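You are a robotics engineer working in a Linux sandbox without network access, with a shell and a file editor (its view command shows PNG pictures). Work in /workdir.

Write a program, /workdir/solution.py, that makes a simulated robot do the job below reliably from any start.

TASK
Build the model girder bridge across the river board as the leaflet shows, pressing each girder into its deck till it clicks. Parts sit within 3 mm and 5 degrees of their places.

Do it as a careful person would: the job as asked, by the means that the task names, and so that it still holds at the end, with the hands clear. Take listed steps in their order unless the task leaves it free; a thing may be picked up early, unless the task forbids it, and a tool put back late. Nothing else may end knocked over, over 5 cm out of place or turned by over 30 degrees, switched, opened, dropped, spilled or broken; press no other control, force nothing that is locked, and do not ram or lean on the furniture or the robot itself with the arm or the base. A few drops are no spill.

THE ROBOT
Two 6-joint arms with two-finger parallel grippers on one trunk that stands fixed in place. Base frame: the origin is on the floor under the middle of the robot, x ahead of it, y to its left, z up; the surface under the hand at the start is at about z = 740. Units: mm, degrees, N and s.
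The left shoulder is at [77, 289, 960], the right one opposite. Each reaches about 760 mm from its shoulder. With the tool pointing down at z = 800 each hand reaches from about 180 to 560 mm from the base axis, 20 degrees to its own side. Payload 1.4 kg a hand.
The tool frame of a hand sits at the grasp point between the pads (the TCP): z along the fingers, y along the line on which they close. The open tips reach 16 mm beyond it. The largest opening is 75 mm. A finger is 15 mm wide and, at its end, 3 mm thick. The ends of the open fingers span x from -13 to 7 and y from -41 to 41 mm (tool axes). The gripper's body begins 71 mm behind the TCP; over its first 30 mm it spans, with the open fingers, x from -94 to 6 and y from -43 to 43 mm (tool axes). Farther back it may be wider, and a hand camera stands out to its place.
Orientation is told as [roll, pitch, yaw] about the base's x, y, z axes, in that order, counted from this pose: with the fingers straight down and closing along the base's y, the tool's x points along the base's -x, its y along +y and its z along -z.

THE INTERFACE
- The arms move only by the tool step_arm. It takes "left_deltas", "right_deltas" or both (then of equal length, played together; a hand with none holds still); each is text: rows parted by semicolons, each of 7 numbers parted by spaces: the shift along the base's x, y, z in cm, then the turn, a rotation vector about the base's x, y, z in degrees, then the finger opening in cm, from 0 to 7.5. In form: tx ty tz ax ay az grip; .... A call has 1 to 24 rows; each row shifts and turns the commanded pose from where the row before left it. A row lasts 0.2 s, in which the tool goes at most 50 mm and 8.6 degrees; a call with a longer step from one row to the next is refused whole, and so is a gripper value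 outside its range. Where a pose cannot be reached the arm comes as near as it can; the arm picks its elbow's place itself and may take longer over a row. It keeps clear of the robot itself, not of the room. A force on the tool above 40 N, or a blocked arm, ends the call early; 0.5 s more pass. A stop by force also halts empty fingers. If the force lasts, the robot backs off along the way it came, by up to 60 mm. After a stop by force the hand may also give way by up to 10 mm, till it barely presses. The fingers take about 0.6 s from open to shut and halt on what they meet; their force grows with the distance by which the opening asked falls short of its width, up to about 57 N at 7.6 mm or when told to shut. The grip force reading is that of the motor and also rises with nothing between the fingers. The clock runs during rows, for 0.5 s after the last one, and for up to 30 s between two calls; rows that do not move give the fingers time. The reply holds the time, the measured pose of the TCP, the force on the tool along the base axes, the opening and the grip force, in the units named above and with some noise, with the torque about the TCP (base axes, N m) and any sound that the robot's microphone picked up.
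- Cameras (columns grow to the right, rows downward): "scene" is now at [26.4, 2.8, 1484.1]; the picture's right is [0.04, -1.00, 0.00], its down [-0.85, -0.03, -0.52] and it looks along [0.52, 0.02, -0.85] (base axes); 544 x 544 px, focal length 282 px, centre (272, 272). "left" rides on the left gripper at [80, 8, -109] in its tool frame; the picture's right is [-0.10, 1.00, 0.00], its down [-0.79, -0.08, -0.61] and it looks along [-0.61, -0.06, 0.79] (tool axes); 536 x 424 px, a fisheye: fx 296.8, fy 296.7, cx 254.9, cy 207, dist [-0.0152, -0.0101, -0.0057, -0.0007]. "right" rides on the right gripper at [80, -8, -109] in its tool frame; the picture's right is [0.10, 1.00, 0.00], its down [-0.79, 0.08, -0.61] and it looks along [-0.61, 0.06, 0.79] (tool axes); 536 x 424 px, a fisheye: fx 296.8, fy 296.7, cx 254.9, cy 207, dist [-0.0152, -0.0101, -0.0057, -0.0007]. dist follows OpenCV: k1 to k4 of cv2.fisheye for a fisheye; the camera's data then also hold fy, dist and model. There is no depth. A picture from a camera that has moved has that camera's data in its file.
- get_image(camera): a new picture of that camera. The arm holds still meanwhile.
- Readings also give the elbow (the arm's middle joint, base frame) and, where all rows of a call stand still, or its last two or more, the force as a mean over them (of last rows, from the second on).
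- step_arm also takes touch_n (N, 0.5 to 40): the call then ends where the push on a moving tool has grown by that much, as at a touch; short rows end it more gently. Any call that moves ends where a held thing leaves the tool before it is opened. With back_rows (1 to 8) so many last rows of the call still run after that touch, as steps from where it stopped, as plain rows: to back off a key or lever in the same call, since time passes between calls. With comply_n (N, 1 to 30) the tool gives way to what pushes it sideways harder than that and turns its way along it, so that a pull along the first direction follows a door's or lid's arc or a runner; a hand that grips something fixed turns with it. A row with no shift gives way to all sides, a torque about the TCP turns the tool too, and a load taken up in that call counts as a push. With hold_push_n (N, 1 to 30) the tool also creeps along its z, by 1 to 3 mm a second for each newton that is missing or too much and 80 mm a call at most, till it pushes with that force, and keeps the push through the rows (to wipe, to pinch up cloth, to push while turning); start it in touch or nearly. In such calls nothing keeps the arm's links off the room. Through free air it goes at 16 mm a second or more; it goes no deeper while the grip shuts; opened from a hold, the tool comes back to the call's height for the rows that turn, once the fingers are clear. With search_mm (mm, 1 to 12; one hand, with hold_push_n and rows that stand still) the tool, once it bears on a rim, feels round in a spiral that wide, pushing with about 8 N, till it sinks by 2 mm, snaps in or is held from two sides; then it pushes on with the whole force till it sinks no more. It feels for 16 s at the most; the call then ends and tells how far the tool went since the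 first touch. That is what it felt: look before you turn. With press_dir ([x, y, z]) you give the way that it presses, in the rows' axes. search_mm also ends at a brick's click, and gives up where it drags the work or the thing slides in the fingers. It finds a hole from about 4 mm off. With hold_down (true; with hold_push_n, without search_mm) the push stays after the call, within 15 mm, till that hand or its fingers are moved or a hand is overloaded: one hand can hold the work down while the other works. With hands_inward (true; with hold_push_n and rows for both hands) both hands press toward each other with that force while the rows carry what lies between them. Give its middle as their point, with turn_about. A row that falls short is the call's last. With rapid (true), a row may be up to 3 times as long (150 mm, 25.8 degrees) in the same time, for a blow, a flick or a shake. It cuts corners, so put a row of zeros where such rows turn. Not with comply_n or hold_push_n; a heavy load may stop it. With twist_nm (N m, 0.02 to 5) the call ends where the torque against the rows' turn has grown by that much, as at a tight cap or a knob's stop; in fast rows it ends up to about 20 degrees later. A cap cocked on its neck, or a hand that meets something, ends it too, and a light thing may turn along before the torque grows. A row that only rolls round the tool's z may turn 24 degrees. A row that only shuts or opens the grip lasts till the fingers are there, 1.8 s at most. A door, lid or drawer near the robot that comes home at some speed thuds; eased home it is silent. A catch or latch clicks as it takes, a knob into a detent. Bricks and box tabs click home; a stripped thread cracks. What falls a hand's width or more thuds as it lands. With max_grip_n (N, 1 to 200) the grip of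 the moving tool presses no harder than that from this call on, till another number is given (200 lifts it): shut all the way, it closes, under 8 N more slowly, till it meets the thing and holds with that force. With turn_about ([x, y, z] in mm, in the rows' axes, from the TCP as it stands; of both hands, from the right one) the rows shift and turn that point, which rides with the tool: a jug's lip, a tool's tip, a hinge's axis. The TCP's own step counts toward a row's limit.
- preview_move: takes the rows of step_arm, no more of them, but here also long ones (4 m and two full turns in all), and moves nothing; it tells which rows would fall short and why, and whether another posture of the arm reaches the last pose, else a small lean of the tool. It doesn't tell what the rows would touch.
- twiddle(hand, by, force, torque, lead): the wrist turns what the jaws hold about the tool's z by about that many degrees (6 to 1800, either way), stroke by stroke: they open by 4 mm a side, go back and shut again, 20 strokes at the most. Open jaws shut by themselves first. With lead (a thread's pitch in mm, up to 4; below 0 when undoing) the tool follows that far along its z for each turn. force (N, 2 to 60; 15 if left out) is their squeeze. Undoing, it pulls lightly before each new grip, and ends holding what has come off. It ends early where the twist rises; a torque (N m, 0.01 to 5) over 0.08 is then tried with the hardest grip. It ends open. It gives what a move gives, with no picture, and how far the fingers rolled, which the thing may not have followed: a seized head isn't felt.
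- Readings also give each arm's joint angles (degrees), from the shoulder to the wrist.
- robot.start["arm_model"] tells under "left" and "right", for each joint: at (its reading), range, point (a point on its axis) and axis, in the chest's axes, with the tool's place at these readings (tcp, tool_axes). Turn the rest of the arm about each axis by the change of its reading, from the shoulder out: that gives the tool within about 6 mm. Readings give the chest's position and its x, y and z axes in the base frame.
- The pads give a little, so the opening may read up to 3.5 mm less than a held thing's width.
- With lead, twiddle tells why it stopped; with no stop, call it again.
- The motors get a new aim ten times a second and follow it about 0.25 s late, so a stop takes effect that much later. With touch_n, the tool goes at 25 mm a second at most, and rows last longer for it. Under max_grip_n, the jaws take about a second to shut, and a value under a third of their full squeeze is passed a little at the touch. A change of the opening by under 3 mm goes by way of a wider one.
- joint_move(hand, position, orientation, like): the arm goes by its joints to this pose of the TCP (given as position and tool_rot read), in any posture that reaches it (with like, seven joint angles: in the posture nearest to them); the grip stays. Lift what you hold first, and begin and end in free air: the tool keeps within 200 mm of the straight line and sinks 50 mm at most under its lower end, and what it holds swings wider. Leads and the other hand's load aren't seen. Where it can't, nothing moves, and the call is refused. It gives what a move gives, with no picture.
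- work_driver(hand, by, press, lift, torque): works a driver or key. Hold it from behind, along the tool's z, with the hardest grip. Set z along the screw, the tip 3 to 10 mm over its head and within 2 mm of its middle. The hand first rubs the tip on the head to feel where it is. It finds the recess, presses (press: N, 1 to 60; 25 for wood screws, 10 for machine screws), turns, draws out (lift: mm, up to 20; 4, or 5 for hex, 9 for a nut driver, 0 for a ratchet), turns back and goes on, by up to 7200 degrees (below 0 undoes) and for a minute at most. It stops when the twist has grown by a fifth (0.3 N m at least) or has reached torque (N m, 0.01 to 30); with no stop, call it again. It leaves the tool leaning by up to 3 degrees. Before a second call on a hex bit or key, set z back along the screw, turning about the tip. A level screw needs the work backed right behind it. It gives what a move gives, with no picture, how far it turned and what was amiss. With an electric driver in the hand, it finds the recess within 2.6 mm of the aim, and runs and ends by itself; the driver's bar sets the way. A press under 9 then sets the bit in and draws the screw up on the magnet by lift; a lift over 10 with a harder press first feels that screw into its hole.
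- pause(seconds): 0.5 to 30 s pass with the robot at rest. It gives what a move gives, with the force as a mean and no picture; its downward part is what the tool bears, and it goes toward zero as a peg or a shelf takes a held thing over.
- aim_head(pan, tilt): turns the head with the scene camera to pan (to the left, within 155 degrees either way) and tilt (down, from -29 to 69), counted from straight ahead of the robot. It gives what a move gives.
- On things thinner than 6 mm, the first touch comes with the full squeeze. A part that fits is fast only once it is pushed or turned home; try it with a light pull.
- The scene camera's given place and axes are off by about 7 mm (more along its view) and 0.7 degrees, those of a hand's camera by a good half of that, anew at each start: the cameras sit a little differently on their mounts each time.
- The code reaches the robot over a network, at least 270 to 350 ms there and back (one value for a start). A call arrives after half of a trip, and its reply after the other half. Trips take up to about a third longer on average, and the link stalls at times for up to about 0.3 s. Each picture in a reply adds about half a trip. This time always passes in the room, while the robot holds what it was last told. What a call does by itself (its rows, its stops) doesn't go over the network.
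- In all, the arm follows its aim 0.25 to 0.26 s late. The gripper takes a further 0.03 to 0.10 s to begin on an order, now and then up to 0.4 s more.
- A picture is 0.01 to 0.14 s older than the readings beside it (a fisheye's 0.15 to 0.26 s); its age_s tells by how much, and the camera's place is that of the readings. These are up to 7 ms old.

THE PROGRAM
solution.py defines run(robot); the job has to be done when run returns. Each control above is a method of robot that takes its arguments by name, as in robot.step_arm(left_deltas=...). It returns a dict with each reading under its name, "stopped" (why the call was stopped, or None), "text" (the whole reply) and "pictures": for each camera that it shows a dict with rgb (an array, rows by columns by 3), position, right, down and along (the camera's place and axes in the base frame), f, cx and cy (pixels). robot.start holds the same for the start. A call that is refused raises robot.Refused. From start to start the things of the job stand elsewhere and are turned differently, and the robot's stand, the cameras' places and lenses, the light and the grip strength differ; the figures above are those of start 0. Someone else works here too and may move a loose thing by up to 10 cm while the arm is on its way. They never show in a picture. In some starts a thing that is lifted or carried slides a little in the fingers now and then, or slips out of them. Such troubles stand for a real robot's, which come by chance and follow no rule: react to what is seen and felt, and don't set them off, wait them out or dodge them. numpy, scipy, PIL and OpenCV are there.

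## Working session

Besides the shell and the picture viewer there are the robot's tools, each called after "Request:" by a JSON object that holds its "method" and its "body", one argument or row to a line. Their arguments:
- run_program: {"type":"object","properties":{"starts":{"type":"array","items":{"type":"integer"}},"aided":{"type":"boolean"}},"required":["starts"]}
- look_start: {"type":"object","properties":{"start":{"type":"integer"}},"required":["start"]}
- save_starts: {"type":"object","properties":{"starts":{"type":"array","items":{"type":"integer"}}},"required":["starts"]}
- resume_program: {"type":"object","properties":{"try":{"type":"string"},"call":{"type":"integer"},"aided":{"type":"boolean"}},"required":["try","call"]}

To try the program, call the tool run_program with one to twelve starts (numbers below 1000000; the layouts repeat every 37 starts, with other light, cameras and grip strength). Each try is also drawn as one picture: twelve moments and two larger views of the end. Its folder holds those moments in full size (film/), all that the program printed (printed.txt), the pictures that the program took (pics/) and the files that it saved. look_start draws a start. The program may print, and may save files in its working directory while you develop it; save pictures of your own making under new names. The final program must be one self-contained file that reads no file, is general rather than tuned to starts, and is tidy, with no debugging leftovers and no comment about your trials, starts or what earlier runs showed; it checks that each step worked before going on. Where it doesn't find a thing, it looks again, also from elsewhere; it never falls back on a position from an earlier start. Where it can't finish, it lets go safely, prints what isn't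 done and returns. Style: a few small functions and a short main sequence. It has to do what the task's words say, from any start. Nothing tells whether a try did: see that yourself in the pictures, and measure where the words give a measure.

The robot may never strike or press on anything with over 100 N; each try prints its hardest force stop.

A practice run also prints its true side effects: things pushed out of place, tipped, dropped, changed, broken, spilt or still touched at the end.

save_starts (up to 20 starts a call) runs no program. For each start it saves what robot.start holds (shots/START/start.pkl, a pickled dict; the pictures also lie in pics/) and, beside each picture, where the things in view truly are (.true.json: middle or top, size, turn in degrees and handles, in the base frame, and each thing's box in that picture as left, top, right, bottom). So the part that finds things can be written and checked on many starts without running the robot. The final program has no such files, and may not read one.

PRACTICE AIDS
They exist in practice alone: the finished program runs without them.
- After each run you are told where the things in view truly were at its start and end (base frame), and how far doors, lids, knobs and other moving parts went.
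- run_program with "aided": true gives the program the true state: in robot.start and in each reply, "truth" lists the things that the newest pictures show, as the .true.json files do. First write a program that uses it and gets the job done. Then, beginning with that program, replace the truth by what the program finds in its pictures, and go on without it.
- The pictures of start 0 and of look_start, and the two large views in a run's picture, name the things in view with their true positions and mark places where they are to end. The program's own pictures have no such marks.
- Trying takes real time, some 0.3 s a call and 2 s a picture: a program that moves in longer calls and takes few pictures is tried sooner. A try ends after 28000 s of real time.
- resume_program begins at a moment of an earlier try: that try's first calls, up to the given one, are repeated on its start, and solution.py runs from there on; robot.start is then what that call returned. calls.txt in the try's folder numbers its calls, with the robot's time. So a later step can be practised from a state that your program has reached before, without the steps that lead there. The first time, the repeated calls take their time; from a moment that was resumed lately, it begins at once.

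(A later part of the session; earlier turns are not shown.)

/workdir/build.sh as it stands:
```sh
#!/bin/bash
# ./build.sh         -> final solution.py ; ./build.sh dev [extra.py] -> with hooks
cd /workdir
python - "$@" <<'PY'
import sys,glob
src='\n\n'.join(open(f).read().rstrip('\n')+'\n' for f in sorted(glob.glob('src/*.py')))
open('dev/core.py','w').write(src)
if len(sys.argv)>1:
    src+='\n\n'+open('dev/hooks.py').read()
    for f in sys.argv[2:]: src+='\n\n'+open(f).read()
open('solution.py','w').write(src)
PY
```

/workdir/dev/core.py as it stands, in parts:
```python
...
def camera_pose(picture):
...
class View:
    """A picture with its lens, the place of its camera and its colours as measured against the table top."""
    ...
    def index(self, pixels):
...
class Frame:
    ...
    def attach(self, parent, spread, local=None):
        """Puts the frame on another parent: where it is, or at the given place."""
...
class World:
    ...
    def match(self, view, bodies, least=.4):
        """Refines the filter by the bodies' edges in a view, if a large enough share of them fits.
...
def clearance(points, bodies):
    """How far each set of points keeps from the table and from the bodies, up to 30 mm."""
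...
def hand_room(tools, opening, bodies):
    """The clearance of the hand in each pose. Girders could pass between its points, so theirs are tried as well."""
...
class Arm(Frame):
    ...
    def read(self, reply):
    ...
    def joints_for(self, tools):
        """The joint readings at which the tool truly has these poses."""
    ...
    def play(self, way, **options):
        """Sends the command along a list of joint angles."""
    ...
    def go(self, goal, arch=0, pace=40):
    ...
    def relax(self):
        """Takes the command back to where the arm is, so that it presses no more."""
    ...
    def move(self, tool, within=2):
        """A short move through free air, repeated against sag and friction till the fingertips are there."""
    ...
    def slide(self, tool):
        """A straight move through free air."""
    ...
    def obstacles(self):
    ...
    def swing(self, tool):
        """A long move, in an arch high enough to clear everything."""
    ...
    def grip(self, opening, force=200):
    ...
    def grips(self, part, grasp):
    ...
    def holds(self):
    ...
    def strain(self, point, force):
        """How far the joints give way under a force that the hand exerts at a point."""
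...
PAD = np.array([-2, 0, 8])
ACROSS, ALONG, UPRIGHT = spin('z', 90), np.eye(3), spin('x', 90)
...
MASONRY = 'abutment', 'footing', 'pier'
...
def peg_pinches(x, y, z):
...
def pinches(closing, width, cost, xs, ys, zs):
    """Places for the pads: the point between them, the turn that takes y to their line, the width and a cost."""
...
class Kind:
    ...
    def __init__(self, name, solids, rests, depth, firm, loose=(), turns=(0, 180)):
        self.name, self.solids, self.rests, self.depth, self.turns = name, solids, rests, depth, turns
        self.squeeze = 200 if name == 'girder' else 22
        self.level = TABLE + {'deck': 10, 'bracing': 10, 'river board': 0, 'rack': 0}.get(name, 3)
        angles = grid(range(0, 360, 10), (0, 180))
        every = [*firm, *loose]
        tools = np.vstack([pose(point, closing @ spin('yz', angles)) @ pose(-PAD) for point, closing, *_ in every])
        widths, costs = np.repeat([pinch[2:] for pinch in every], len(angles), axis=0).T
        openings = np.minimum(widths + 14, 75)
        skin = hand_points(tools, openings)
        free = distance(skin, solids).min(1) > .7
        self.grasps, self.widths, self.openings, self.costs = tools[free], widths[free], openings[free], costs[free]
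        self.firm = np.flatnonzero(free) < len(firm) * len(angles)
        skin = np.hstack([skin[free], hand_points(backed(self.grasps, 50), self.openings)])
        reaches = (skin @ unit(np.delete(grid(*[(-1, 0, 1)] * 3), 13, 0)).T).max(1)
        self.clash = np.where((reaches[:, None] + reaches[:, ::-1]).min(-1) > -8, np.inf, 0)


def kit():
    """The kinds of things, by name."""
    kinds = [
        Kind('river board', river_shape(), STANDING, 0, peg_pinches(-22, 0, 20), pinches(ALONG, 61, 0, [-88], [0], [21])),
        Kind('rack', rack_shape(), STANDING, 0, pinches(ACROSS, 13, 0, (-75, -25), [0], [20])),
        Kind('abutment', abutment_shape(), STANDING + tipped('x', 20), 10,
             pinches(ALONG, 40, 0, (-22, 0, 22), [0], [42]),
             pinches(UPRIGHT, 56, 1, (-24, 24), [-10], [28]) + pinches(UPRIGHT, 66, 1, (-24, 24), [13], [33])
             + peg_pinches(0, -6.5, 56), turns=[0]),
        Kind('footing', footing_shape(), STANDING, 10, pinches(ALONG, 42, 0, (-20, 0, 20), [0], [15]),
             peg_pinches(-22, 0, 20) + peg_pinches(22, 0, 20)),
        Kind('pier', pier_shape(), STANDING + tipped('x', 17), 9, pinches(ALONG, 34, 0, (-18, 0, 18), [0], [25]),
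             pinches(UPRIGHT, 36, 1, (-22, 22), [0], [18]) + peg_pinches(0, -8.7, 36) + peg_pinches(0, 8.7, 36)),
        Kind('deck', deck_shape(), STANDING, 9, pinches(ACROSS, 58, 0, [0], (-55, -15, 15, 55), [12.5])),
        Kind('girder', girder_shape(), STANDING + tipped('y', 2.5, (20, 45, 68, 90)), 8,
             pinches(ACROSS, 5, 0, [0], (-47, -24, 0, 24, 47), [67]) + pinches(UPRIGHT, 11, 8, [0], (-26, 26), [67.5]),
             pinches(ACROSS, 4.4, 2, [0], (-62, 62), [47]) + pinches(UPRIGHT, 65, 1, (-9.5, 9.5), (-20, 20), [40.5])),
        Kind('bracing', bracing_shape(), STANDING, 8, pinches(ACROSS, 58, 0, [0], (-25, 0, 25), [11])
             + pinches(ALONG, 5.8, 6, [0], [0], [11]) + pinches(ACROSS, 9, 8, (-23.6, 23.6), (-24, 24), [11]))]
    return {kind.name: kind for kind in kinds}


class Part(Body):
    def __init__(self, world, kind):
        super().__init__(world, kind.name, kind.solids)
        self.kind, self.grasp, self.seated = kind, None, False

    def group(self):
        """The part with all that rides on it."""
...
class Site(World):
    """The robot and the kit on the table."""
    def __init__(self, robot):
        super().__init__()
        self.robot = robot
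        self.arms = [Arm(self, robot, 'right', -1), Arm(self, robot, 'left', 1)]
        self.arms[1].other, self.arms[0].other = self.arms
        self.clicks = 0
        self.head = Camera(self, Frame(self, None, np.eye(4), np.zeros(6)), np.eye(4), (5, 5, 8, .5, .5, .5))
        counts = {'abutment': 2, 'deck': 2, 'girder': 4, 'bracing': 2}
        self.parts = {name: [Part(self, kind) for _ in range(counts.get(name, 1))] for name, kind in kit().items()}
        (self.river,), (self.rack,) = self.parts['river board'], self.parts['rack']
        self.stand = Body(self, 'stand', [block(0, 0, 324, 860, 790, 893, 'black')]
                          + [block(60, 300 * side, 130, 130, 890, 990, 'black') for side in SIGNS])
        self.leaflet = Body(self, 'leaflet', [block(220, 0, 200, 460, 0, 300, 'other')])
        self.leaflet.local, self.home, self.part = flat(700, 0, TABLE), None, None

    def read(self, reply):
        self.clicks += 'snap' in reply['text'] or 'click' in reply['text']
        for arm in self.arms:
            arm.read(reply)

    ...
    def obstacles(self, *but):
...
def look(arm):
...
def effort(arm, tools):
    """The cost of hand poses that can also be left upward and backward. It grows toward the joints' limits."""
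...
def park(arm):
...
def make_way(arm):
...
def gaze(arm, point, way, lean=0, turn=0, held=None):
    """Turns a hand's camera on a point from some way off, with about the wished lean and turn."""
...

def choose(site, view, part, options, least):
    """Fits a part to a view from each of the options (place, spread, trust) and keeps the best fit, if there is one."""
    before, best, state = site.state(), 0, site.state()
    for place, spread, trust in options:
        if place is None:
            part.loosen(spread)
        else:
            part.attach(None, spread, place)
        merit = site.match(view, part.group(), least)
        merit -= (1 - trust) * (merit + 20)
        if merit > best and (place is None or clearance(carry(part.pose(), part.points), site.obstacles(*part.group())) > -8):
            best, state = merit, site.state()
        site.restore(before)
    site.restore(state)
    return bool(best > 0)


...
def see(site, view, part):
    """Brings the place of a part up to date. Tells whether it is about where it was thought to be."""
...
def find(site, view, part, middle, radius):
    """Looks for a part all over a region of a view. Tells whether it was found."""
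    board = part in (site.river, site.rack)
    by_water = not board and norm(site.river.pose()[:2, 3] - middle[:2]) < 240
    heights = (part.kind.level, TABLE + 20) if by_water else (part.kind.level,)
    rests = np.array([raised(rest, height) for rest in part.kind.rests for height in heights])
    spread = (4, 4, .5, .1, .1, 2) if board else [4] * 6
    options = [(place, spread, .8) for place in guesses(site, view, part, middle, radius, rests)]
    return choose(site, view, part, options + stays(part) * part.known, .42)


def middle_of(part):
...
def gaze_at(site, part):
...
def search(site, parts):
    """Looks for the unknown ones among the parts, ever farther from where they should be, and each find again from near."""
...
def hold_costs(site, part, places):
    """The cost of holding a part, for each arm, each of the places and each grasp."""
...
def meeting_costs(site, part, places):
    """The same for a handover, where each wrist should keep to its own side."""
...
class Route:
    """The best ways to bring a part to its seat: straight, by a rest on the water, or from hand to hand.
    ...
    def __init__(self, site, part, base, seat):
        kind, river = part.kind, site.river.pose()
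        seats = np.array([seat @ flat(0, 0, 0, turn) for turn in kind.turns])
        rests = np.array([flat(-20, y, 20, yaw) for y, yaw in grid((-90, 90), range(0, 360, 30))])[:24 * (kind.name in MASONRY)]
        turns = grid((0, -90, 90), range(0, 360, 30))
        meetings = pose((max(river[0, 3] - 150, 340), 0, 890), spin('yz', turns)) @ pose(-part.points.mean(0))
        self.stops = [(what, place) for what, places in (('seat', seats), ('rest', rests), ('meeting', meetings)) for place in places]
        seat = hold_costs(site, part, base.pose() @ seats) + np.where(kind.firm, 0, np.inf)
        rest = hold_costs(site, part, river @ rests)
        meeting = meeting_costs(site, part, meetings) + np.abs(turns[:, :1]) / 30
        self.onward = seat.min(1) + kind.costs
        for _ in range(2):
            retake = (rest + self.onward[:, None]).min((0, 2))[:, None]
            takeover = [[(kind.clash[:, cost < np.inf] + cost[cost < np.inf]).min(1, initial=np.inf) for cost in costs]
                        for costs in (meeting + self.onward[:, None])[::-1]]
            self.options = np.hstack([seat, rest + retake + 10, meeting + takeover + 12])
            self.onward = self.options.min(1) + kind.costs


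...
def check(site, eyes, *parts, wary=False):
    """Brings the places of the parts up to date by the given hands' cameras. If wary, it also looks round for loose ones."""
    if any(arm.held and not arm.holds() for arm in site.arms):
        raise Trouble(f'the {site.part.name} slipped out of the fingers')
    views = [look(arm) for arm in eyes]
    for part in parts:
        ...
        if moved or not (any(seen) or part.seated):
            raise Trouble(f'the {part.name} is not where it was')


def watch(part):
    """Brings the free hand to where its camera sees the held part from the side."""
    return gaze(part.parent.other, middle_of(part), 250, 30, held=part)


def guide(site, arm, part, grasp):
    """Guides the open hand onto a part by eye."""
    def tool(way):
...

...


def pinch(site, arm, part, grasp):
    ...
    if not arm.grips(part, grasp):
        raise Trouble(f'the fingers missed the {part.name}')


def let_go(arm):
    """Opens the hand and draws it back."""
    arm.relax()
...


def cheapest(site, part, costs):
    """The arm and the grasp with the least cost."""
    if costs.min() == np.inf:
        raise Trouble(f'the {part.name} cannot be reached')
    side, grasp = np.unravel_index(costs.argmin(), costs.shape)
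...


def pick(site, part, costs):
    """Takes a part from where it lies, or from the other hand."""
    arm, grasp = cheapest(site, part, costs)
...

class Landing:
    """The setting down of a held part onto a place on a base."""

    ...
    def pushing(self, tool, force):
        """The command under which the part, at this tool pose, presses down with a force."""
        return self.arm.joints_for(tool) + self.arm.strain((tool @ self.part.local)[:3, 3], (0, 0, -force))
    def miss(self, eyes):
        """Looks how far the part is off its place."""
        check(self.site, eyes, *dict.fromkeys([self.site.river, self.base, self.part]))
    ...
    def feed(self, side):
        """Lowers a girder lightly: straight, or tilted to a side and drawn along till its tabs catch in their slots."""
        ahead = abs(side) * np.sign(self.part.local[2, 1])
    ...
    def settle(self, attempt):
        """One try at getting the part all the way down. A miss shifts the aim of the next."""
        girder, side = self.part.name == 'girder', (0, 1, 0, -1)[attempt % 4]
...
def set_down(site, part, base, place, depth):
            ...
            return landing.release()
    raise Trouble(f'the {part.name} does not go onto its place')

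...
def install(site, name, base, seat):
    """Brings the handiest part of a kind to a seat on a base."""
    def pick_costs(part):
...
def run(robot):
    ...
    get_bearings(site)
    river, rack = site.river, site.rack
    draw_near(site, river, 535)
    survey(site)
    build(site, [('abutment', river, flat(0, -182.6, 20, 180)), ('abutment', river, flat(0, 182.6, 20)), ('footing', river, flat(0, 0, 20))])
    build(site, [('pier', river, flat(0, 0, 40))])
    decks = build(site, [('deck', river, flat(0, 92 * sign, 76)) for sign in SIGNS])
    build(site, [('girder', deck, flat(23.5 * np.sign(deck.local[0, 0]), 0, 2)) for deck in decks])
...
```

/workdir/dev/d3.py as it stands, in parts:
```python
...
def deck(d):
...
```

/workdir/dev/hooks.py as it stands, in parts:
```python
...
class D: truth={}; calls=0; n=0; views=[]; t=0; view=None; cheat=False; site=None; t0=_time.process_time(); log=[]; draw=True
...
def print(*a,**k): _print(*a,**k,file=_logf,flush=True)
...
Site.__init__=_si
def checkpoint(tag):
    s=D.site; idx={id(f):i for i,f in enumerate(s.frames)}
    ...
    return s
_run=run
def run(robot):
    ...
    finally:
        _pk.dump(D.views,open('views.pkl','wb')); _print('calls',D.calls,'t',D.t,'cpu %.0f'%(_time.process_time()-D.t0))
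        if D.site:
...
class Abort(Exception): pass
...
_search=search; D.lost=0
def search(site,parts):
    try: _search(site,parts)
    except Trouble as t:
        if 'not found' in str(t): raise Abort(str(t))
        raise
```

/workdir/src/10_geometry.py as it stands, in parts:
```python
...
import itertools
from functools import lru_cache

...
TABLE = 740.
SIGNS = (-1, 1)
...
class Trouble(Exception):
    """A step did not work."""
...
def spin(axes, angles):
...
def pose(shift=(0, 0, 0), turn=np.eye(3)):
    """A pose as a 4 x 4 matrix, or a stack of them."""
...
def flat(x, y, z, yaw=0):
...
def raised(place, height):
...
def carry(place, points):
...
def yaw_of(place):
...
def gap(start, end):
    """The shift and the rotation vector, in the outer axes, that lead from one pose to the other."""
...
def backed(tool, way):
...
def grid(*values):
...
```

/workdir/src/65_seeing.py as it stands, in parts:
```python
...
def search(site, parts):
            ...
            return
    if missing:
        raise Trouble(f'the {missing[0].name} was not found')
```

```bash
cd /workdir; cat > src/80_skills.py <<'E'
# ---------------------------------------------------------------- taking and placing

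def check(site, eyes, *parts, wary=False):
    """Brings the places of the parts up to date by the given hands' cameras. If wary, it also looks round for loose ones."""
    if any(arm.held and not arm.holds() for arm in site.arms):
        raise Trouble(f'the {site.part.name} slipped out of the fingers')
    views = [look(arm) for arm in eyes]
    for part in parts:
        before = part.pose()
        seen = [wary and not part.parent and find(site, view, part, middle_of(part), 110) or see(site, view, part)
                for view in views]
        moved = norm(gap(before, part.pose())[:3]) > 20 and not isinstance(part.parent, Arm)
        if moved or not (any(seen) or part.seated):
            raise Trouble(f'the {part.name} is not where it was')


def watch(part):
    """Brings the free hand to where its camera sees the held part from the side."""
    return gaze(part.parent.other, middle_of(part), 250, 30, held=part)


def cheapest(site, part, costs):
    """The arm and the grasp with the least cost."""
    if costs.min() == np.inf:
        raise Trouble(f'the {part.name} cannot be reached')
    side, grasp = part.tried = np.unravel_index(costs.argmin(), costs.shape)
    return site.arms[side], grasp


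def guide(site, arm, part, grasp):
    """Guides the open hand onto a part by eye."""
    def tool(way):
        return backed(part.pose() @ part.kind.grasps[grasp], way)

    make_way(arm)
    arm.opening = part.kind.openings[grasp]
    arm.swing(tool(50))
    check(site, [arm], *[site.rack] * (part.parent is site.rack), part, wary=True)
    for way in 22, 0:
        arm.move(tool(way))
        check(site, [arm], part)
    arm.move(tool(0))


def pinch(site, arm, part, grasp):
    guide(site, arm, part, grasp)
    arm.grip(0, part.kind.squeeze)
    if not arm.grips(part, grasp):
        raise Trouble(f'the fingers missed the {part.name}')


def let_go(arm):
    """Opens the hand and draws it back."""
    arm.relax()
    arm.held = None
    arm.grip(arm.width + 16)
    arm.slide(backed(arm.pose(), 55))


def pick(site, part, costs):
    """Takes a part from where it lies, or from the other hand."""
    arm, grasp = cheapest(site, part, costs)
    pinch(site, arm, part, grasp)
    part.attach(arm, 1.5)
    arm.held, part.grasp = part, grasp
    if arm.other.held:
        let_go(arm.other)
    else:
        arm.slide(raised(arm.pose(), 28))
    if part.name != 'girder':
        check(site, [arm], part)


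class Landing:
    """The setting down of a held part onto a place on a base."""

    def __init__(self, site, part, base, place, depth):
        self.site, self.part, self.base, self.place, self.depth = site, part, base, place, depth
        self.arm, self.eyes, self.aim = part.parent, [part.parent], np.zeros(2)

    def tool(self, height, aside=(0, 0), tilt=(0, 0)):
        return self.base.pose() @ self.place @ pose((*self.aim + aside, height), spin('xy', tilt)) @ inv(self.part.local)

    def pushing(self, tool, force):
        """The command under which the part, at this tool pose, presses down with a force."""
        return self.arm.joints_for(tool) + self.arm.strain((tool @ self.part.local)[:3, 3], (0, 0, -force))

    def miss(self, eyes):
        """Looks how far the part is off its place."""
        check(self.site, eyes, *dict.fromkeys([self.site.river, self.base, self.part]))
        return gap(np.eye(4), inv(self.base.pose() @ self.place) @ self.part.pose())

    def approach(self):
        make_way(self.arm)
        self.arm.swing(self.tool(self.depth + 22))
        if self.part.name not in MASONRY:
            self.eyes.insert(0, watch(self.part))
        check(self.site, self.eyes[:1], self.site.river, self.part, wary=True)

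    def hover(self, height, *slant):
        self.arm.slide(self.tool(height + 8, *slant))
        self.miss(self.eyes)
        for above in 4.5, 2, 0:
            self.arm.move(self.tool(height + above, *slant), 99)

    def lower(self):
        self.hover(self.depth + 1.5)
        self.arm.go(self.arm.joints_for(self.tool(-4)), pace=3)

    def feed(self, side):
        """Lowers a girder lightly: straight, or tilted to a side and drawn along till its tabs catch in their slots."""
        ahead = abs(side) * np.sign(self.part.local[2, 1])
        drag, tilt = 2 * np.array([side, ahead]), np.array([-2.5 * ahead, 5 * side])
        low = self.depth + 2.4 * abs(side)
        self.hover(low + 1.5, -drag, tilt)
        tools = (self.tool(low, -drag, tilt), self.tool(low - 1, 1.5 * drag, tilt),
                 self.tool(self.depth - 2, 1.5 * drag, tilt * (0, 1)), self.tool(self.depth - 3))
        keys = [self.arm.rest] + [self.pushing(tool, 1.7) for tool in tools]
        self.arm.play(np.vstack([np.linspace(a, b, 4 + 2 * abs(side))[1:] for a, b in zip(keys, keys[1:])]))

    def press(self):
        """Presses a girder down, harder and harder, till it clicks or is seen to be all the way down."""
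        self.aim = np.zeros(2)
        for force in 3, 7, 14:
            if not self.part.clicked:
                self.arm.go(self.pushing(self.tool(0), force), pace=5)
        self.part.clicked = self.part.clicked or self.miss(self.eyes[:1])[2] < 1.8

    def settle(self, attempt):
        """One try at getting the part all the way down. A miss shifts the aim of the next."""
        girder = self.part.name == 'girder'
        side = (0, 1, 0, -1)[attempt % 4] * girder
        self.feed(side) if girder else self.lower()
        miss = np.zeros(6) if self.part.clicked else self.miss(self.eyes[:1])
        if girder and miss[2] < self.depth - .5:
            self.press()
        elif not side:
            self.aim = np.clip(.6 * (self.aim - miss[:2]), -1.5, 1.5)
        self.arm.relax()
        return self.part.clicked if girder else miss[2] < 2.5

    def release(self):
        """Lets go, and makes sure that the part has stayed behind."""
        arm, part, hold = self.arm, self.part, self.part.local
        part.attach(self.site.river, 1)
        let_go(arm)
        try:
            self.miss(self.eyes[:1])
        except Trouble:
            arm.grip(0, part.kind.squeeze)
            if arm.grips(part, part.grasp):
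                arm.held = part
                part.attach(arm, 3, hold)
            raise


def set_down(site, part, base, place, depth):
    landing = Landing(site, part, base, place, depth)
    landing.approach()
    if not any(landing.settle(attempt) for attempt in range(10)):
        raise Trouble(f'the {part.name} does not go onto its place')
    landing.release()


def hand_over(site, part, route, place):
    giver = part.parent
    make_way(giver)
    giver.swing(place @ inv(part.local))
    check(site, [watch(part)], part)
    costs = meeting_costs(site, part, part.pose()[None])[:, 0] + route.onward + part.kind.clash[part.grasp]
    costs[site.arms.index(giver)] = np.inf
    pick(site, part, costs)


def filled(site, name, base, seat):
    """Whether a part sits right on a seat. If so, it counts as built in from now on."""
    for part in site.parts[name]:
        for turn in part.kind.turns:
            place = base.pose() @ seat @ flat(0, 0, 0, turn)
            near = norm(gap(place, part.pose()).reshape(2, 3), axis=1).max() < 3 + 3 * part.clicked
            if near and part.known and not isinstance(part.parent, Arm) and (part.clicked or name != 'girder'):
                part.attach(site.river, .3, inv(site.river.pose()) @ place)
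                part.seated = True
                return True
    return False


def install(site, name, base, seat):
    """Brings the handiest part of a kind to a seat on a base."""
    def pick_costs(part):
        return hold_costs(site, part, part.pose()[None])[:, 0] + route.onward

    parts = [part for part in site.parts[name] if not part.seated]
    search(site, parts)
    if filled(site, name, base, seat):
        return
    route, stop = Route(site, parts[0], base, seat), None
    site.part = part = min(parts, key=lambda part: (part.clicked, not isinstance(part.parent, Arm), pick_costs(part).min()))
    for _ in range(5):
        if not isinstance(part.parent, Arm):
            pick(site, part, pick_costs(part))
        stop, place = route.stops[route.options[site.arms.index(part.parent), :, part.grasp].argmin()]
        if stop == 'meeting':
            hand_over(site, part, route, place)
        elif stop == 'rest':
            set_down(site, part, site.river, place, 0)
            part.attach(None, 1)
        else:
            set_down(site, part, base, place, part.kind.depth)
            break
    if not filled(site, name, base, seat):
        raise Trouble(f'the {name} does not sit right')
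E
cat > src/85_boards.py <<'E'
# ---------------------------------------------------------------- moving the boards

def drag(site, arm, board, goal):
    """Slides a board along x step by step, with a force that grows while it sticks."""
    start, way, force = arm.pose(), np.sign(goal - board.pose()[0, 3]), 1.5
    for _ in range(24):
        before, step = arm.pose(), min(way * (goal - board.pose()[0, 3]), 9 - 3 * way)
        if step < 2.5:
            return
        tool = pose((before[0, 3] - start[0, 3] + way * step, 0, 0)) @ start
        arm.go(arm.joints_for(tool) + arm.strain(before[:3, 3], force * np.array([way, 0, .25 * (way > 0)])), pace=20)
        moved = gap(before, arm.pose())[:3] * (1, 1, 0)
        force = min(force + 1.5 * (way * moved[0] < step / 2), 13)
        board.local = pose(moved) @ board.local
        check(site, [arm], board)


def shift(site, board, *goals):
    """Slides a board to each of the goals in turn. It is held by a peg or a rail, or else pushed at its side."""
    kind, site.part, way = board.kind, board, goals[0] - board.pose()[0, 3]
    costs = hold_costs(site, board, board.pose()[None])[:, 0] + kind.costs + kind.doubts
    costs += [effort(arm, pose((way, 0, 0)) @ board.pose() @ kind.grasps) for arm in site.arms]
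    if board is site.river:
        costs += np.where(kind.firm == (way < 0), 5 * np.abs(kind.grasps[:, 0, 1]) + 3 * kind.grasps[:, 2, 2], np.inf)
    arm, grasp = cheapest(site, board, costs)
    (pinch if kind.firm[grasp] else guide)(site, arm, board, grasp)
    for goal in goals:
        drag(site, arm, board, goal)
    let_go(arm)
    if abs(board.pose()[0, 3] - goals[-1]) > 14:
        raise Trouble(f'the {board.name} does not slide')


def draw_near(site, board, wish):
    """Draws a far board toward the wished x, and a little back again to leave room beside it.

    Where that is near enough, it goes no farther than it may stay.
    """
    home = board.home[0, 3]
    goal = max(wish, home - (40 if home < wish + 75 else 80))
    if board.known and board.pose()[0, 3] > goal + 18:
        shift(site, board, goal - 8, goal)


def put_back(site, board):
    if board.known and board.pose()[0, 3] < board.home[0, 3] - 47:
        shift(site, board, board.home[0, 3] - 32)
E
cat > src/87_mishaps.py <<'E'
# ---------------------------------------------------------------- mishaps

def relocate(site, part):
    part.attach(None, 2)
    part.known = find(site, gaze_at(site, part), part, middle_of(part), 120) or part is site.river
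    return part.known


def recover(site):
    """Brings the hands clear after a mishap, and looks for the part in work unless a hand still holds it."""
    part = site.part
    part.doubt_grasp()
    for arm in site.arms:
        if arm.opening < 75 and (part.clicked or not arm.holds()):
            let_go(arm)
    for arm in site.arms:
        if arm.held:
            arm.relax()
            return arm.slide(raised(arm.pose(), 25))
    if part.parent is site.rack and not relocate(site, site.rack):
        for girder in site.rack.group()[1:]:
            girder.attach(None, 2)
            girder.known = False
    elif not (part.seated or part.parent is site.rack and see(site, gaze_at(site, part), part)):
        relocate(site, part)


def persist(site, action, *jobs):
    """Does an action for each job. After a mishap it recovers and tries again, with empty hands on another job first."""
    waiting, mishaps, shaken = list(jobs), 0, False
    while waiting:
        try:
            if shaken:
                recover(site)
                if not any(arm.held for arm in site.arms):
                    waiting.append(waiting.pop(0))
            shaken = False
            action(site, *waiting[0])
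            waiting.pop(0)
        except Trouble as trouble:
            mishaps, shaken = mishaps + 1, True
            if mishaps > 12:
                raise
            print(f'Trying again: {trouble}.')


def lay_aside(site, arm):
    """Lowers the held part over a free spot nearby."""
    points = carry(arm.held.pose(), arm.held.points[::3])
    shifts = grid(range(-200, 1, 40), range(-160, 161, 40), [TABLE + 14 - points[:, 2].min()])
    tools = pose(shifts) @ arm.pose()
    room = np.minimum(hand_room(tools, arm.width, site.obstacles()), clearance(points + shifts[:, None], site.obstacles()))
    tool = tools[(effort(arm, tools) - room + norm(shifts, axis=1) / 100).argmin()]
    arm.swing(raised(tool, 30))
    arm.slide(raised(tool, -8))


def withdraw(site):
    """Empties both hands and takes them away from the work."""
    for arm in site.arms:
        with suppress(Trouble):
            if arm.holds() and not arm.held.clicked:
                lay_aside(site, arm)
        with suppress(Trouble):
            if arm.held or arm.opening == 0:
                let_go(arm)
            park(arm)
E
cat > src/90_job.py <<'E'
# ---------------------------------------------------------------- the job

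def get_bearings(site):
    """Measures where each camera sits on its hand, finds the river board, and learns each arm's errors from it."""
    river = site.river
    for arm in site.arms:
        site.match(View(site.robot.start['pictures'][arm.name], arm.camera), [arm.hand], .2)
    for arm in site.arms:
        park(arm)
    for pan, tilt in (0, 55), (15, 50), (-15, 60):
        site.robot.aim_head(pan=pan, tilt=tilt)
        picture = site.robot.get_image(camera='scene')['pictures']['scene']
        site.head.parent.local = camera_pose(picture)
        river.known = find(site, View(picture, site.head), river, (550, 0), 200)
        if river.known:
            break
    else:
        raise Trouble('the river board was not found')
    site.leaflet.local = pose(river.pose()[:3, 3])
    for arm in site.arms:
        for y, way, lean, turn in (40, 330, 10, 0), (150, 220, 10, -50), (150, 220, 10, 50), (90, 200, 40, 0):
            see(site, look(gaze(arm, carry(river.pose(), (0, y * arm.side, 20)), way, lean, turn)), river)
    river.home = river.pose()


def survey(site, names, x, y):
    """Finds the loose parts of some kinds, starting where the kit keeps them beside the river board."""
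    parts = [part for name in names for part in site.parts[name] if not part.known]
    for part in parts:
        part.local = site.river.home @ pose((x, y, 0))
    search(site, parts)
    for part in parts:
        part.home = part.pose()


def inspect(site):
    """Looks over the whole bridge with both hands."""
    unseen = [part for parts in site.parts.values() for part in parts if part.seated]
    for arm in site.arms:
        for y, lean in (50, 45), (140, 20):
            view = look(gaze(arm, carry(site.river.pose(), (0, y * arm.side, 90)), 260, lean))
            see(site, view, site.river)
            unseen = [part for part in unseen if not see(site, view, part)]
    if unseen:
        raise Trouble(f'the {unseen[0].name} is not seen in its place')


def build(site):
    """The steps of the leaflet: abutments and footing, pier, decks, far girders, near girders, bracings."""
    def girders(x):
        return [('girder', deck, flat(x * np.sign(deck.local[0, 0]), 0, 2)) for deck in decks]

    river, rack = site.river, site.rack
    persist(site, draw_near, (river, 535))
    persist(site, survey, (['rack'], -100, -370), (['deck', 'bracing'], -200, 0), (MASONRY, -130, 370))
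    persist(site, install, ('abutment', river, flat(0, -182.6, 20, 180)), ('abutment', river, flat(0, 182.6, 20)),
            ('footing', river, flat(0, 0, 20)))
    persist(site, install, ('pier', river, flat(0, 0, 40)))
    persist(site, install, *[('deck', river, flat(0, 92 * sign, 76)) for sign in SIGNS])
    decks = sorted(site.parts['deck'], key=lambda deck: deck.local[1, 3])
    persist(site, install, *girders(23.5))
    persist(site, draw_near, (rack, 480))
    persist(site, install, *girders(-23.5))
    persist(site, install, *[('bracing', deck, flat(0, 0, 75)) for deck in decks])
    persist(site, put_back, [rack], [river])


def run(robot):
    site = Site(robot)
    try:
        get_bearings(site)
        build(site)
        inspect(site)
        print('The bridge is built.')
    except (Trouble, robot.Refused) as trouble:
        missing = [part.name for parts in list(site.parts.values())[2:] for part in parts if not part.seated]
        print(f'Stopped, as {trouble}. Not yet built in: {", ".join(missing) or "nothing"}.')
    finally:
        withdraw(site)
E
python - <<'E'
def sub(p,a,b):
    s=open(p).read(); assert s.count(a)==1,(p,a,s.count(a)); open(p,'w').write(s.replace(a,b))
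sub('src/10_geometry.py',"from functools import lru_cache","from contextlib import suppress\nfrom functools import lru_cache")
p='src/60_site.py'
sub(p,"peg_pinches(-22, 0, 20), pinches(ALONG, 61, 0, [-88], [0], [21])),","peg_pinches(-22, 0, 20),\n             pinches(spin('y', -15) @ ACROSS, 0, 0, [-88], [0], [18])),")
sub(p,"        self.firm = np.flatnonzero(free) < len(firm) * len(angles)\n","        self.firm, self.doubts = np.flatnonzero(free) < len(firm) * len(angles), np.zeros((2, free.sum()))\n")
sub(p,"        self.kind, self.grasp, self.seated = kind, None, False\n","""        self.kind, self.seated, self.clicked = kind, False, False
        self.grasp = self.tried = self.home = None

    def doubt_grasp(self):
        \"\"\"Makes the grasp last tried, and those from about the same direction, less likely to be chosen.\"\"\"
        if self.tried:
            side, grasp = self.tried
            self.kind.doubts[side] += 3 * (self.kind.grasps[:, :3, 2] @ self.kind.grasps[grasp, :3, 2] > .95)
""")
sub(p,"        self.clicks = 0\n","")
sub(p,"""        self.leaflet.local, self.home, self.part = flat(700, 0, TABLE), None, None
""","""        self.leaflet.local, self.part = flat(700, 0, TABLE), self.river
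""")
sub(p,"        self.clicks += 'snap' in reply['text'] or 'click' in reply['text']\n","        self.part.clicked |= self.part.name == 'girder' and ('snap' in reply['text'] or 'click' in reply['text'])\n")
p='src/70_plan.py'
sub(p,"+ np.where(kind.firm, 0, np.inf)\n","+ np.where(kind.firm, kind.doubts[:, None], np.inf)\n")
sub(p,"self.onward = self.options.min(1) + kind.costs","self.onward = self.options.min(1) + kind.costs + kind.doubts")
sub('src/90_job.py',"""    river, rack = site.river, site.rack
    persist(site, draw_near, (river, 535))
""","""    river, rack = site.river, site.rack
    persist(site, draw_near, (river, 535))
    for x, girder in zip((-75, -25, 25, 75), site.parts['girder']):
        girder.attach(rack, (.5, 2, .3, .2, 1.5, .3), flat(x, 0, 7))
        girder.known = True
""")
p='src/65_seeing.py'
sub(p,"""    heights = (part.kind.level, TABLE + 20) if by_water else (part.kind.level,)
""","""    heights = (part.kind.level, TABLE + 20) if by_water or part.name == 'girder' else (part.kind.level,)
""")
sub(p,"""        if merit > best and (place is None or clearance(carry(part.pose(), part.points), site.obstacles(*part.group())) > -8):
""","""        if merit > best and (place is None or has_room(site, part)):
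""")
sub(p,"""def choose(site""",'''def has_room(site, part):
    """Whether a part, where it is thought to be, is clear of the things that are known."""
    others = site.obstacles(*part.group())
    twins = [norm(middle_of(other) - middle_of(part)) < 12 for other in others if other.name == part.name]
    return not any(twins) and clearance(carry(part.pose(), part.points), others) > -8


def choose(site''')
# hooks
p='dev/hooks.py'
s=open(p).read()
s=s[:s.index('def checkpoint')]+s[s.index('_run=run'):]
s=s.replace("        _pk.dump(D.views,open('views.pkl','wb')); _print","""        for v in D.views: v['picture']=dict(v['picture'],rgb=cv2.imencode('.jpg',v['picture']['rgb'],[1,96])[1])
        _pk.dump(D.views,open('views.pkl','wb')); _print""")
s+='''
_cheapest=cheapest
def cheapest(site,part,costs):
    arm,g=_cheapest(site,part,costs); G=part.kind.grasps[g]
    print('  take',part.name,arm.name,g,costs.min().round(1),carry(G,PAD),*(part.pose()@G)[:3,:3].T[[0,2]]); return arm,g
_miss=Landing.miss
def _ms(s,eyes):
    m=_miss(s,eyes); print('   miss',D.calls,m,s.arm.force); return m
Landing.miss=_ms
_settle=Landing.settle
def _st(s,n):
    r=_settle(s,n); print('   settle',n,r,s.aim); return r
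Landing.settle=_st
_drag=drag
def drag(site,arm,board,goal):
    c=D.calls; _drag(site,arm,board,goal); print('   dragged',board.name,'goal %.0f'%goal,board.pose()[:3,3],'yaw %.1f'%yaw_of(board.pose()),'calls',D.calls-c,arm.rest-arm.joints,arm.force,arm.pose()[:3,3])
_withdraw=withdraw
def withdraw(site):
    import sys
    if sys.exc_info()[0] is None: _withdraw(site)
    _print('troubles',D.troubles,'seated',sum(p.seated for ps in site.parts.values() for p in ps))
'''
open(p,'w').write(s)
E
./build.sh dev; cd dev; timeout 500 python tr.py 1 | tail -3; python -m pyflakes core.py 2>/dev/null | head
```

```text
    bracing pad[ 0. 25. 11.] z[-0.  -0.6 -0.8] x[-0.  -0.8  0.6]
    bracing pad[ 0.  0. 11.] z[ 0.5  0.  -0.9] x[-0.9  0.  -0.5]
    push 1 3.6 pad[-88.   0.  18.] z[ 0.3 -0.  -1. ] x[ 0.  1. -0.]
```

```bash
cd /workdir; python - <<'E'
def sub(p,a,b):
    s=open(p).read(); assert s.count(a)==1,(p,a,s.count(a)); open(p,'w').write(s.replace(a,b))
p='src/65_seeing.py'
sub(p,"""    if missing:
        raise Trouble(f'the {missing[0].name} was not found')
""","")
p='src/80_skills.py'
sub(p,"""    parts = [part for part in site.parts[name] if not part.seated]
    search(site, parts)
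    if filled(site, name, base, seat):
        return
    route, stop = Route(site, parts[0], base, seat), None
    site.part = part = min(parts, key=lambda part: (part.clicked, not isinstance(part.parent, Arm), pick_costs(part).min()))
""","""    if not any(arm.held for arm in site.arms):
        search(site, site.parts[name])
    if filled(site, name, base, seat):
        return
    parts = [part for part in site.parts[name] if part.known and not (part.seated or part.clicked)]
    if not parts:
        raise Trouble(f'no {name} was found')
    route = Route(site, parts[0], base, seat)
    site.part = part = min(parts, key=lambda part: -1 if isinstance(part.parent, Arm) else pick_costs(part).min())
""")
sub(p,"near = norm(gap(place, part.pose()).reshape(2, 3), axis=1).max() < 3 + 3 * part.clicked","near = (norm(gap(place, part.pose()).reshape(2, 3), axis=1) < (2.7 + 3 * part.clicked, 4)).all()")
p='src/87_mishaps.py'
sub(p,"""def recover(site):""",'''def give_up_rack(site):
    """Without the rack, its girders have to be looked for one by one."""
    for girder in site.rack.group()[1:]:
        girder.attach(None, 2)
        girder.known = False


def recover(site):''')
sub(p,"""    if part.parent is site.rack and not relocate(site, site.rack):
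        for girder in site.rack.group()[1:]:
            girder.attach(None, 2)
            girder.known = False
    elif not (part.seated or part.parent is site.rack and see(site, gaze_at(site, part), part)):
        relocate(site, part)
""","""    if site.rack in (part, part.parent) and not relocate(site, site.rack):
        give_up_rack(site)
    elif not (part.seated or part.parent is site.rack and see(site, gaze_at(site, part), part)):
        relocate(site, part)
""")
p='src/90_job.py'
sub(p,"""    search(site, parts)
    for part in parts:
        part.home = part.pose()
""","""    search(site, parts)


def find_rack(site):
    for x, girder in zip((-75, -25, 25, 75), site.parts['girder']):
        girder.attach(site.rack, (.5, 2, .3, .2, 1.5, .3), flat(x, 0, 7))
        girder.known = True
    survey(site, ['rack'], -100, -370)
    site.rack.home = site.rack.pose()
    if not site.rack.known:
        give_up_rack(site)
""")
sub(p,"""    for x, girder in zip((-75, -25, 25, 75), site.parts['girder']):
        girder.attach(rack, (.5, 2, .3, .2, 1.5, .3), flat(x, 0, 7))
        girder.known = True
    persist(site, survey, (['rack'], -100, -370), (['deck', 'bracing'], -200, 0), (MASONRY, -130, 370))
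""","""    persist(site, find_rack, ())
    persist(site, survey, (['deck', 'bracing'], -200, 0), (MASONRY, -130, 370))
""")
p='dev/hooks.py'
sub(p,"""    try: _search(site,parts)
    except Trouble as t:
        if 'not found' in str(t): raise Abort(str(t))
        raise
""","""    _search(site,parts)
    if not all(p.known for p in parts):
        D.lost+=1; print('   LOST',[p.name for p in parts if not p.known])
        if D.lost>1: raise Abort('not found')
""")
E
./build.sh dev
```

```text
(no output)
```

Request:
{"method": "run_program", "body": {
  "starts": [4,1,26,5],
  "aided": true
}}

```text
start 4: the program ran to its end; ended at 1132 s after 488 calls; force stops 1, the hardest at 40 N; side effects: none; picture: runs/023_start4/film.png
truly, at the start (base frame, mm): river board middle [452.0, -23.0, 755.0], turned -89.0 degrees; stone abutment middle [409.0, 295.0, 779.0], turned 103.0 degrees; stone abutment middle [573.0, 371.0, 773.0], turned 29.0 degrees; pointed pier footing middle [221.0, 416.0, 759.0], turned -136.0 degrees; stone pier middle [320.0, 427.0, 766.0], turned 11.0 degrees; top bracing middle [197.0, -94.0, 757.0], turned -91.0 degrees; top bracing middle [198.0, 56.0, 757.0], turned -91.0 degrees; bridge deck middle [282.0, -127.0, 760.0], turned -91.0 degrees; bridge deck middle [284.0, 89.0, 760.0], turned -91.0 degrees; lattice girder middle [301.0, -378.0, 787.0], turned -92.0 degrees; lattice girder middle [351.0, -380.0, 787.0], turned -92.0 degrees; lattice girder middle [400.0, -382.0, 787.0], turned -92.0 degrees; lattice girder middle [450.0, -384.0, 787.0], turned -92.0 degrees; masonry board middle [345.0, 320.0, 743.0], turned -90.0 degrees; girder board middle [376.0, -381.0, 750.0], turned -92.0 degrees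; deck board middle [240.0, -19.0, 746.0], turned -91.0 degrees
truly, at the end (base frame, mm): river board middle [452.0, -23.0, 755.0], turned -89.0 degrees; stone abutment middle [457.0, -205.0, 793.0], turned -89.0 degrees; stone abutment middle [449.0, 159.0, 793.0], turned 91.0 degrees; pointed pier footing middle [452.0, -23.0, 774.0], turned -89.0 degrees; stone pier middle [453.0, -23.0, 802.0], turned -89.0 degrees; top bracing middle [456.0, -114.0, 896.0], turned 92.0 degrees; top bracing middle [451.0, 70.0, 896.0], turned -89.0 degrees; bridge deck middle [451.0, 70.0, 823.0], turned -89.0 degrees; bridge deck middle [455.0, -115.0, 823.0], turned -89.0 degrees; lattice girder middle [478.0, -114.0, 859.0], turned 92.0 degrees; lattice girder middle [428.0, 69.0, 859.0], turned 92.0 degrees; lattice girder middle [431.0, -115.0, 859.0], turned 92.0 degrees; lattice girder middle [475.0, 70.0, 859.0], turned 91.0 degrees; girder board middle [375.0, -381.0, 750.0], turned -92.0 degrees; masonry board middle [345.0, 320.0, 743.0], turned -90.0 degrees
troubles 2 seated 12
calls 488 t 1131.6 cpu 213

start 1: the program ran to its end; ended at 761 s after 363 calls; force stops 0; side effects: bridge pier on the floor; picture: runs/023_start1/film.png
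truly, at the start (base frame, mm): river board middle [635.0, 35.0, 755.0], turned -84.0 degrees; stone abutment middle [429.0, 312.0, 779.0], turned -105.0 degrees; stone abutment middle [374.0, 420.0, 773.0], turned -131.0 degrees; pointed pier footing middle [505.0, 470.0, 759.0], turned 158.0 degrees; stone pier middle [355.0, 322.0, 762.0], turned 2.0 degrees; top bracing middle [392.0, -45.0, 757.0], turned -90.0 degrees; top bracing middle [392.0, 105.0, 757.0], turned -90.0 degrees; bridge deck middle [478.0, -78.0, 760.0], turned -90.0 degrees; bridge deck middle [478.0, 138.0, 760.0], turned -90.0 degrees; lattice girder middle [490.0, -319.0, 787.0], turned -98.0 degrees; lattice girder middle [540.0, -326.0, 787.0], turned -98.0 degrees; lattice girder middle [589.0, -332.0, 787.0], turned -98.0 degrees; lattice girder middle [639.0, -339.0, 787.0], turned -98.0 degrees; deck board middle [435.0, 30.0, 746.0], turned -90.0 degrees; masonry board middle [545.0, 370.0, 743.0], turned -90.0 degrees; girder board middle [564.0, -329.0, 750.0], turned -98.0 degrees
truly, at the end (base frame, mm): river board middle [554.0, 35.0, 755.0], turned -87.0 degrees; stone abutment middle [565.0, -147.0, 793.0], turned -86.0 degrees; stone abutment middle [543.0, 216.0, 793.0], turned 94.0 degrees; pointed pier footing middle [554.0, 34.0, 774.0], turned 93.0 degrees; stone pier middle [327.0, 84.0, 17.0], turned -90.0 degrees; top bracing middle [363.0, -50.0, 757.0], turned -86.0 degrees; top bracing middle [355.0, 100.0, 757.0], turned -87.0 degrees; bridge deck middle [450.0, -78.0, 760.0], turned -86.0 degrees; bridge deck middle [439.0, 138.0, 760.0], turned -87.0 degrees; lattice girder middle [490.0, -319.0, 787.0], turned -98.0 degrees; lattice girder middle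 [540.0, -326.0, 787.0], turned -98.0 degrees; lattice girder middle [589.0, -332.0, 787.0], turned -98.0 degrees; lattice girder middle [639.0, -339.0, 787.0], turned -98.0 degrees; masonry board middle [545.0, 370.0, 743.0], turned -90.0 degrees; deck board middle [399.0, 27.0, 746.0], turned -87.0 degrees; bridge leaflet middle [874.0, 18.0, 873.0], turned -93.0 degrees
troubles 2 seated 3
ENDED Abort('not found')
calls 363 t 760.5 cpu 188

start 26: the program ran to its end; ended at 856 s after 430 calls; force stops 6, the hardest at 48 N; side effects: bridge girder3 is still touched; picture: runs/023_start26/film.png
truly, at the start (base frame, mm): river board middle [584.0, 139.0, 755.0], turned -89.0 degrees; stone abutment middle [417.0, 476.0, 779.0], turned 167.0 degrees; stone abutment middle [619.0, 514.0, 779.0], turned 78.0 degrees; pointed pier footing middle [492.0, 470.0, 760.0], turned 0.0 degrees; stone pier middle [478.0, 640.0, 762.0], turned -30.0 degrees; top bracing middle [356.0, 47.0, 757.0], turned -85.0 degrees; top bracing middle [343.0, 196.0, 757.0], turned -85.0 degrees; bridge deck middle [445.0, 22.0, 760.0], turned -85.0 degrees; bridge deck middle [425.0, 237.0, 760.0], turned -85.0 degrees; lattice girder middle [449.0, -217.0, 787.0], turned -105.0 degrees; lattice girder middle [498.0, -230.0, 787.0], turned -105.0 degrees; lattice girder middle [546.0, -244.0, 787.0], turned -105.0 degrees; lattice girder middle [594.0, -257.0, 787.0], turned -105.0 degrees; deck board middle [392.0, 126.0, 746.0], turned -85.0 degrees; masonry board middle [512.0, 470.0, 743.0], turned -90.0 degrees; girder board middle [522.0, -237.0, 750.0], turned -105.0 degrees
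truly, at the end (base frame, mm): river board middle [548.0, 139.0, 755.0], turned -88.0 degrees; stone abutment middle [554.0, -44.0, 793.0], turned -88.0 degrees; stone abutment middle [544.0, 320.0, 793.0], turned 92.0 degrees; pointed pier footing middle [549.0, 138.0, 774.0], turned -89.0 degrees; stone pier middle [549.0, 138.0, 802.0], turned -88.0 degrees; top bracing middle [347.0, 49.0, 757.0], turned -87.0 degrees; top bracing middle [338.0, 199.0, 757.0], turned -87.0 degrees; bridge deck middle [552.0, 46.0, 823.0], turned -89.0 degrees; bridge deck middle [547.0, 230.0, 823.0], turned 92.0 degrees; lattice girder middle [576.0, 46.0, 859.0], turned -89.0 degrees; lattice girder middle [570.0, 231.0, 859.0], turned 92.0 degrees; lattice girder middle [505.0, 14.0, 830.0], turned -89.0 degrees; lattice girder middle [555.0, -256.0, 787.0], turned -105.0 degrees; deck board middle [385.0, 126.0, 746.0], turned -87.0 degrees; girder board middle [482.0, -236.0, 750.0], turned -105.0 degrees; masonry board middle [512.0, 470.0, 743.0], turned -90.0 degrees
troubles 6 seated 8
ENDED Abort('too many troubles')
calls 430 t 855.6 cpu 161

start 5: the program ran to its end; ended at 806 s after 383 calls; force stops 3, the hardest at 40 N; side effects: bridge girder1 is still touched; picture: runs/023_start5/film.png
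truly, at the start (base frame, mm): river board middle [594.0, -20.0, 755.0], turned -92.0 degrees; stone abutment middle [473.0, 492.0, 773.0], turned 11.0 degrees; stone abutment middle [398.0, 307.0, 779.0], turned 122.0 degrees; pointed pier footing middle [299.0, 284.0, 754.0], turned -16.0 degrees; stone pier middle [679.0, 266.0, 762.0], turned 71.0 degrees; top bracing middle [342.0, -95.0, 757.0], turned -90.0 degrees; top bracing middle [342.0, 55.0, 757.0], turned -90.0 degrees; bridge deck middle [428.0, -128.0, 760.0], turned -90.0 degrees; bridge deck middle [428.0, 88.0, 760.0], turned -90.0 degrees; lattice girder middle [453.0, -373.0, 787.0], turned -91.0 degrees; lattice girder middle [503.0, -374.0, 787.0], turned -91.0 degrees; lattice girder middle [553.0, -375.0, 787.0], turned -91.0 degrees; lattice girder middle [603.0, -375.0, 787.0], turned -91.0 degrees; deck board middle [385.0, -20.0, 746.0], turned -90.0 degrees; masonry board middle [495.0, 320.0, 743.0], turned -90.0 degrees; girder board middle [528.0, -374.0, 750.0], turned -91.0 degrees
truly, at the end (base frame, mm): river board middle [563.0, -18.0, 755.0], turned -90.0 degrees; stone abutment middle [603.0, -138.0, 793.0], turned -84.0 degrees; stone abutment middle [563.0, 209.0, 779.0], turned -93.0 degrees; pointed pier footing middle [568.0, 1.0, 781.0], turned -95.0 degrees; stone pier middle [570.0, 31.0, 778.0], turned -93.0 degrees; top bracing middle [342.0, -95.0, 757.0], turned -90.0 degrees; top bracing middle [342.0, 55.0, 757.0], turned -90.0 degrees; bridge deck middle [590.0, -49.0, 816.0], turned -81.0 degrees; bridge deck middle [566.0, 141.0, 795.0], turned -87.0 degrees; lattice girder middle [567.0, -83.0, 867.0], turned 95.0 degrees; lattice girder middle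 [503.0, -374.0, 787.0], turned -91.0 degrees; lattice girder middle [553.0, -375.0, 787.0], turned -91.0 degrees; lattice girder middle [603.0, -375.0, 787.0], turned -91.0 degrees; deck board middle [385.0, -20.0, 746.0], turned -90.0 degrees; bridge leaflet middle [829.0, -49.0, 873.0], turned -91.0 degrees; girder board middle [528.0, -374.0, 750.0], turned -91.0 degrees
troubles 6 seated 6
ENDED Abort('too many troubles')
calls 383 t 805.9 cpu 148
```

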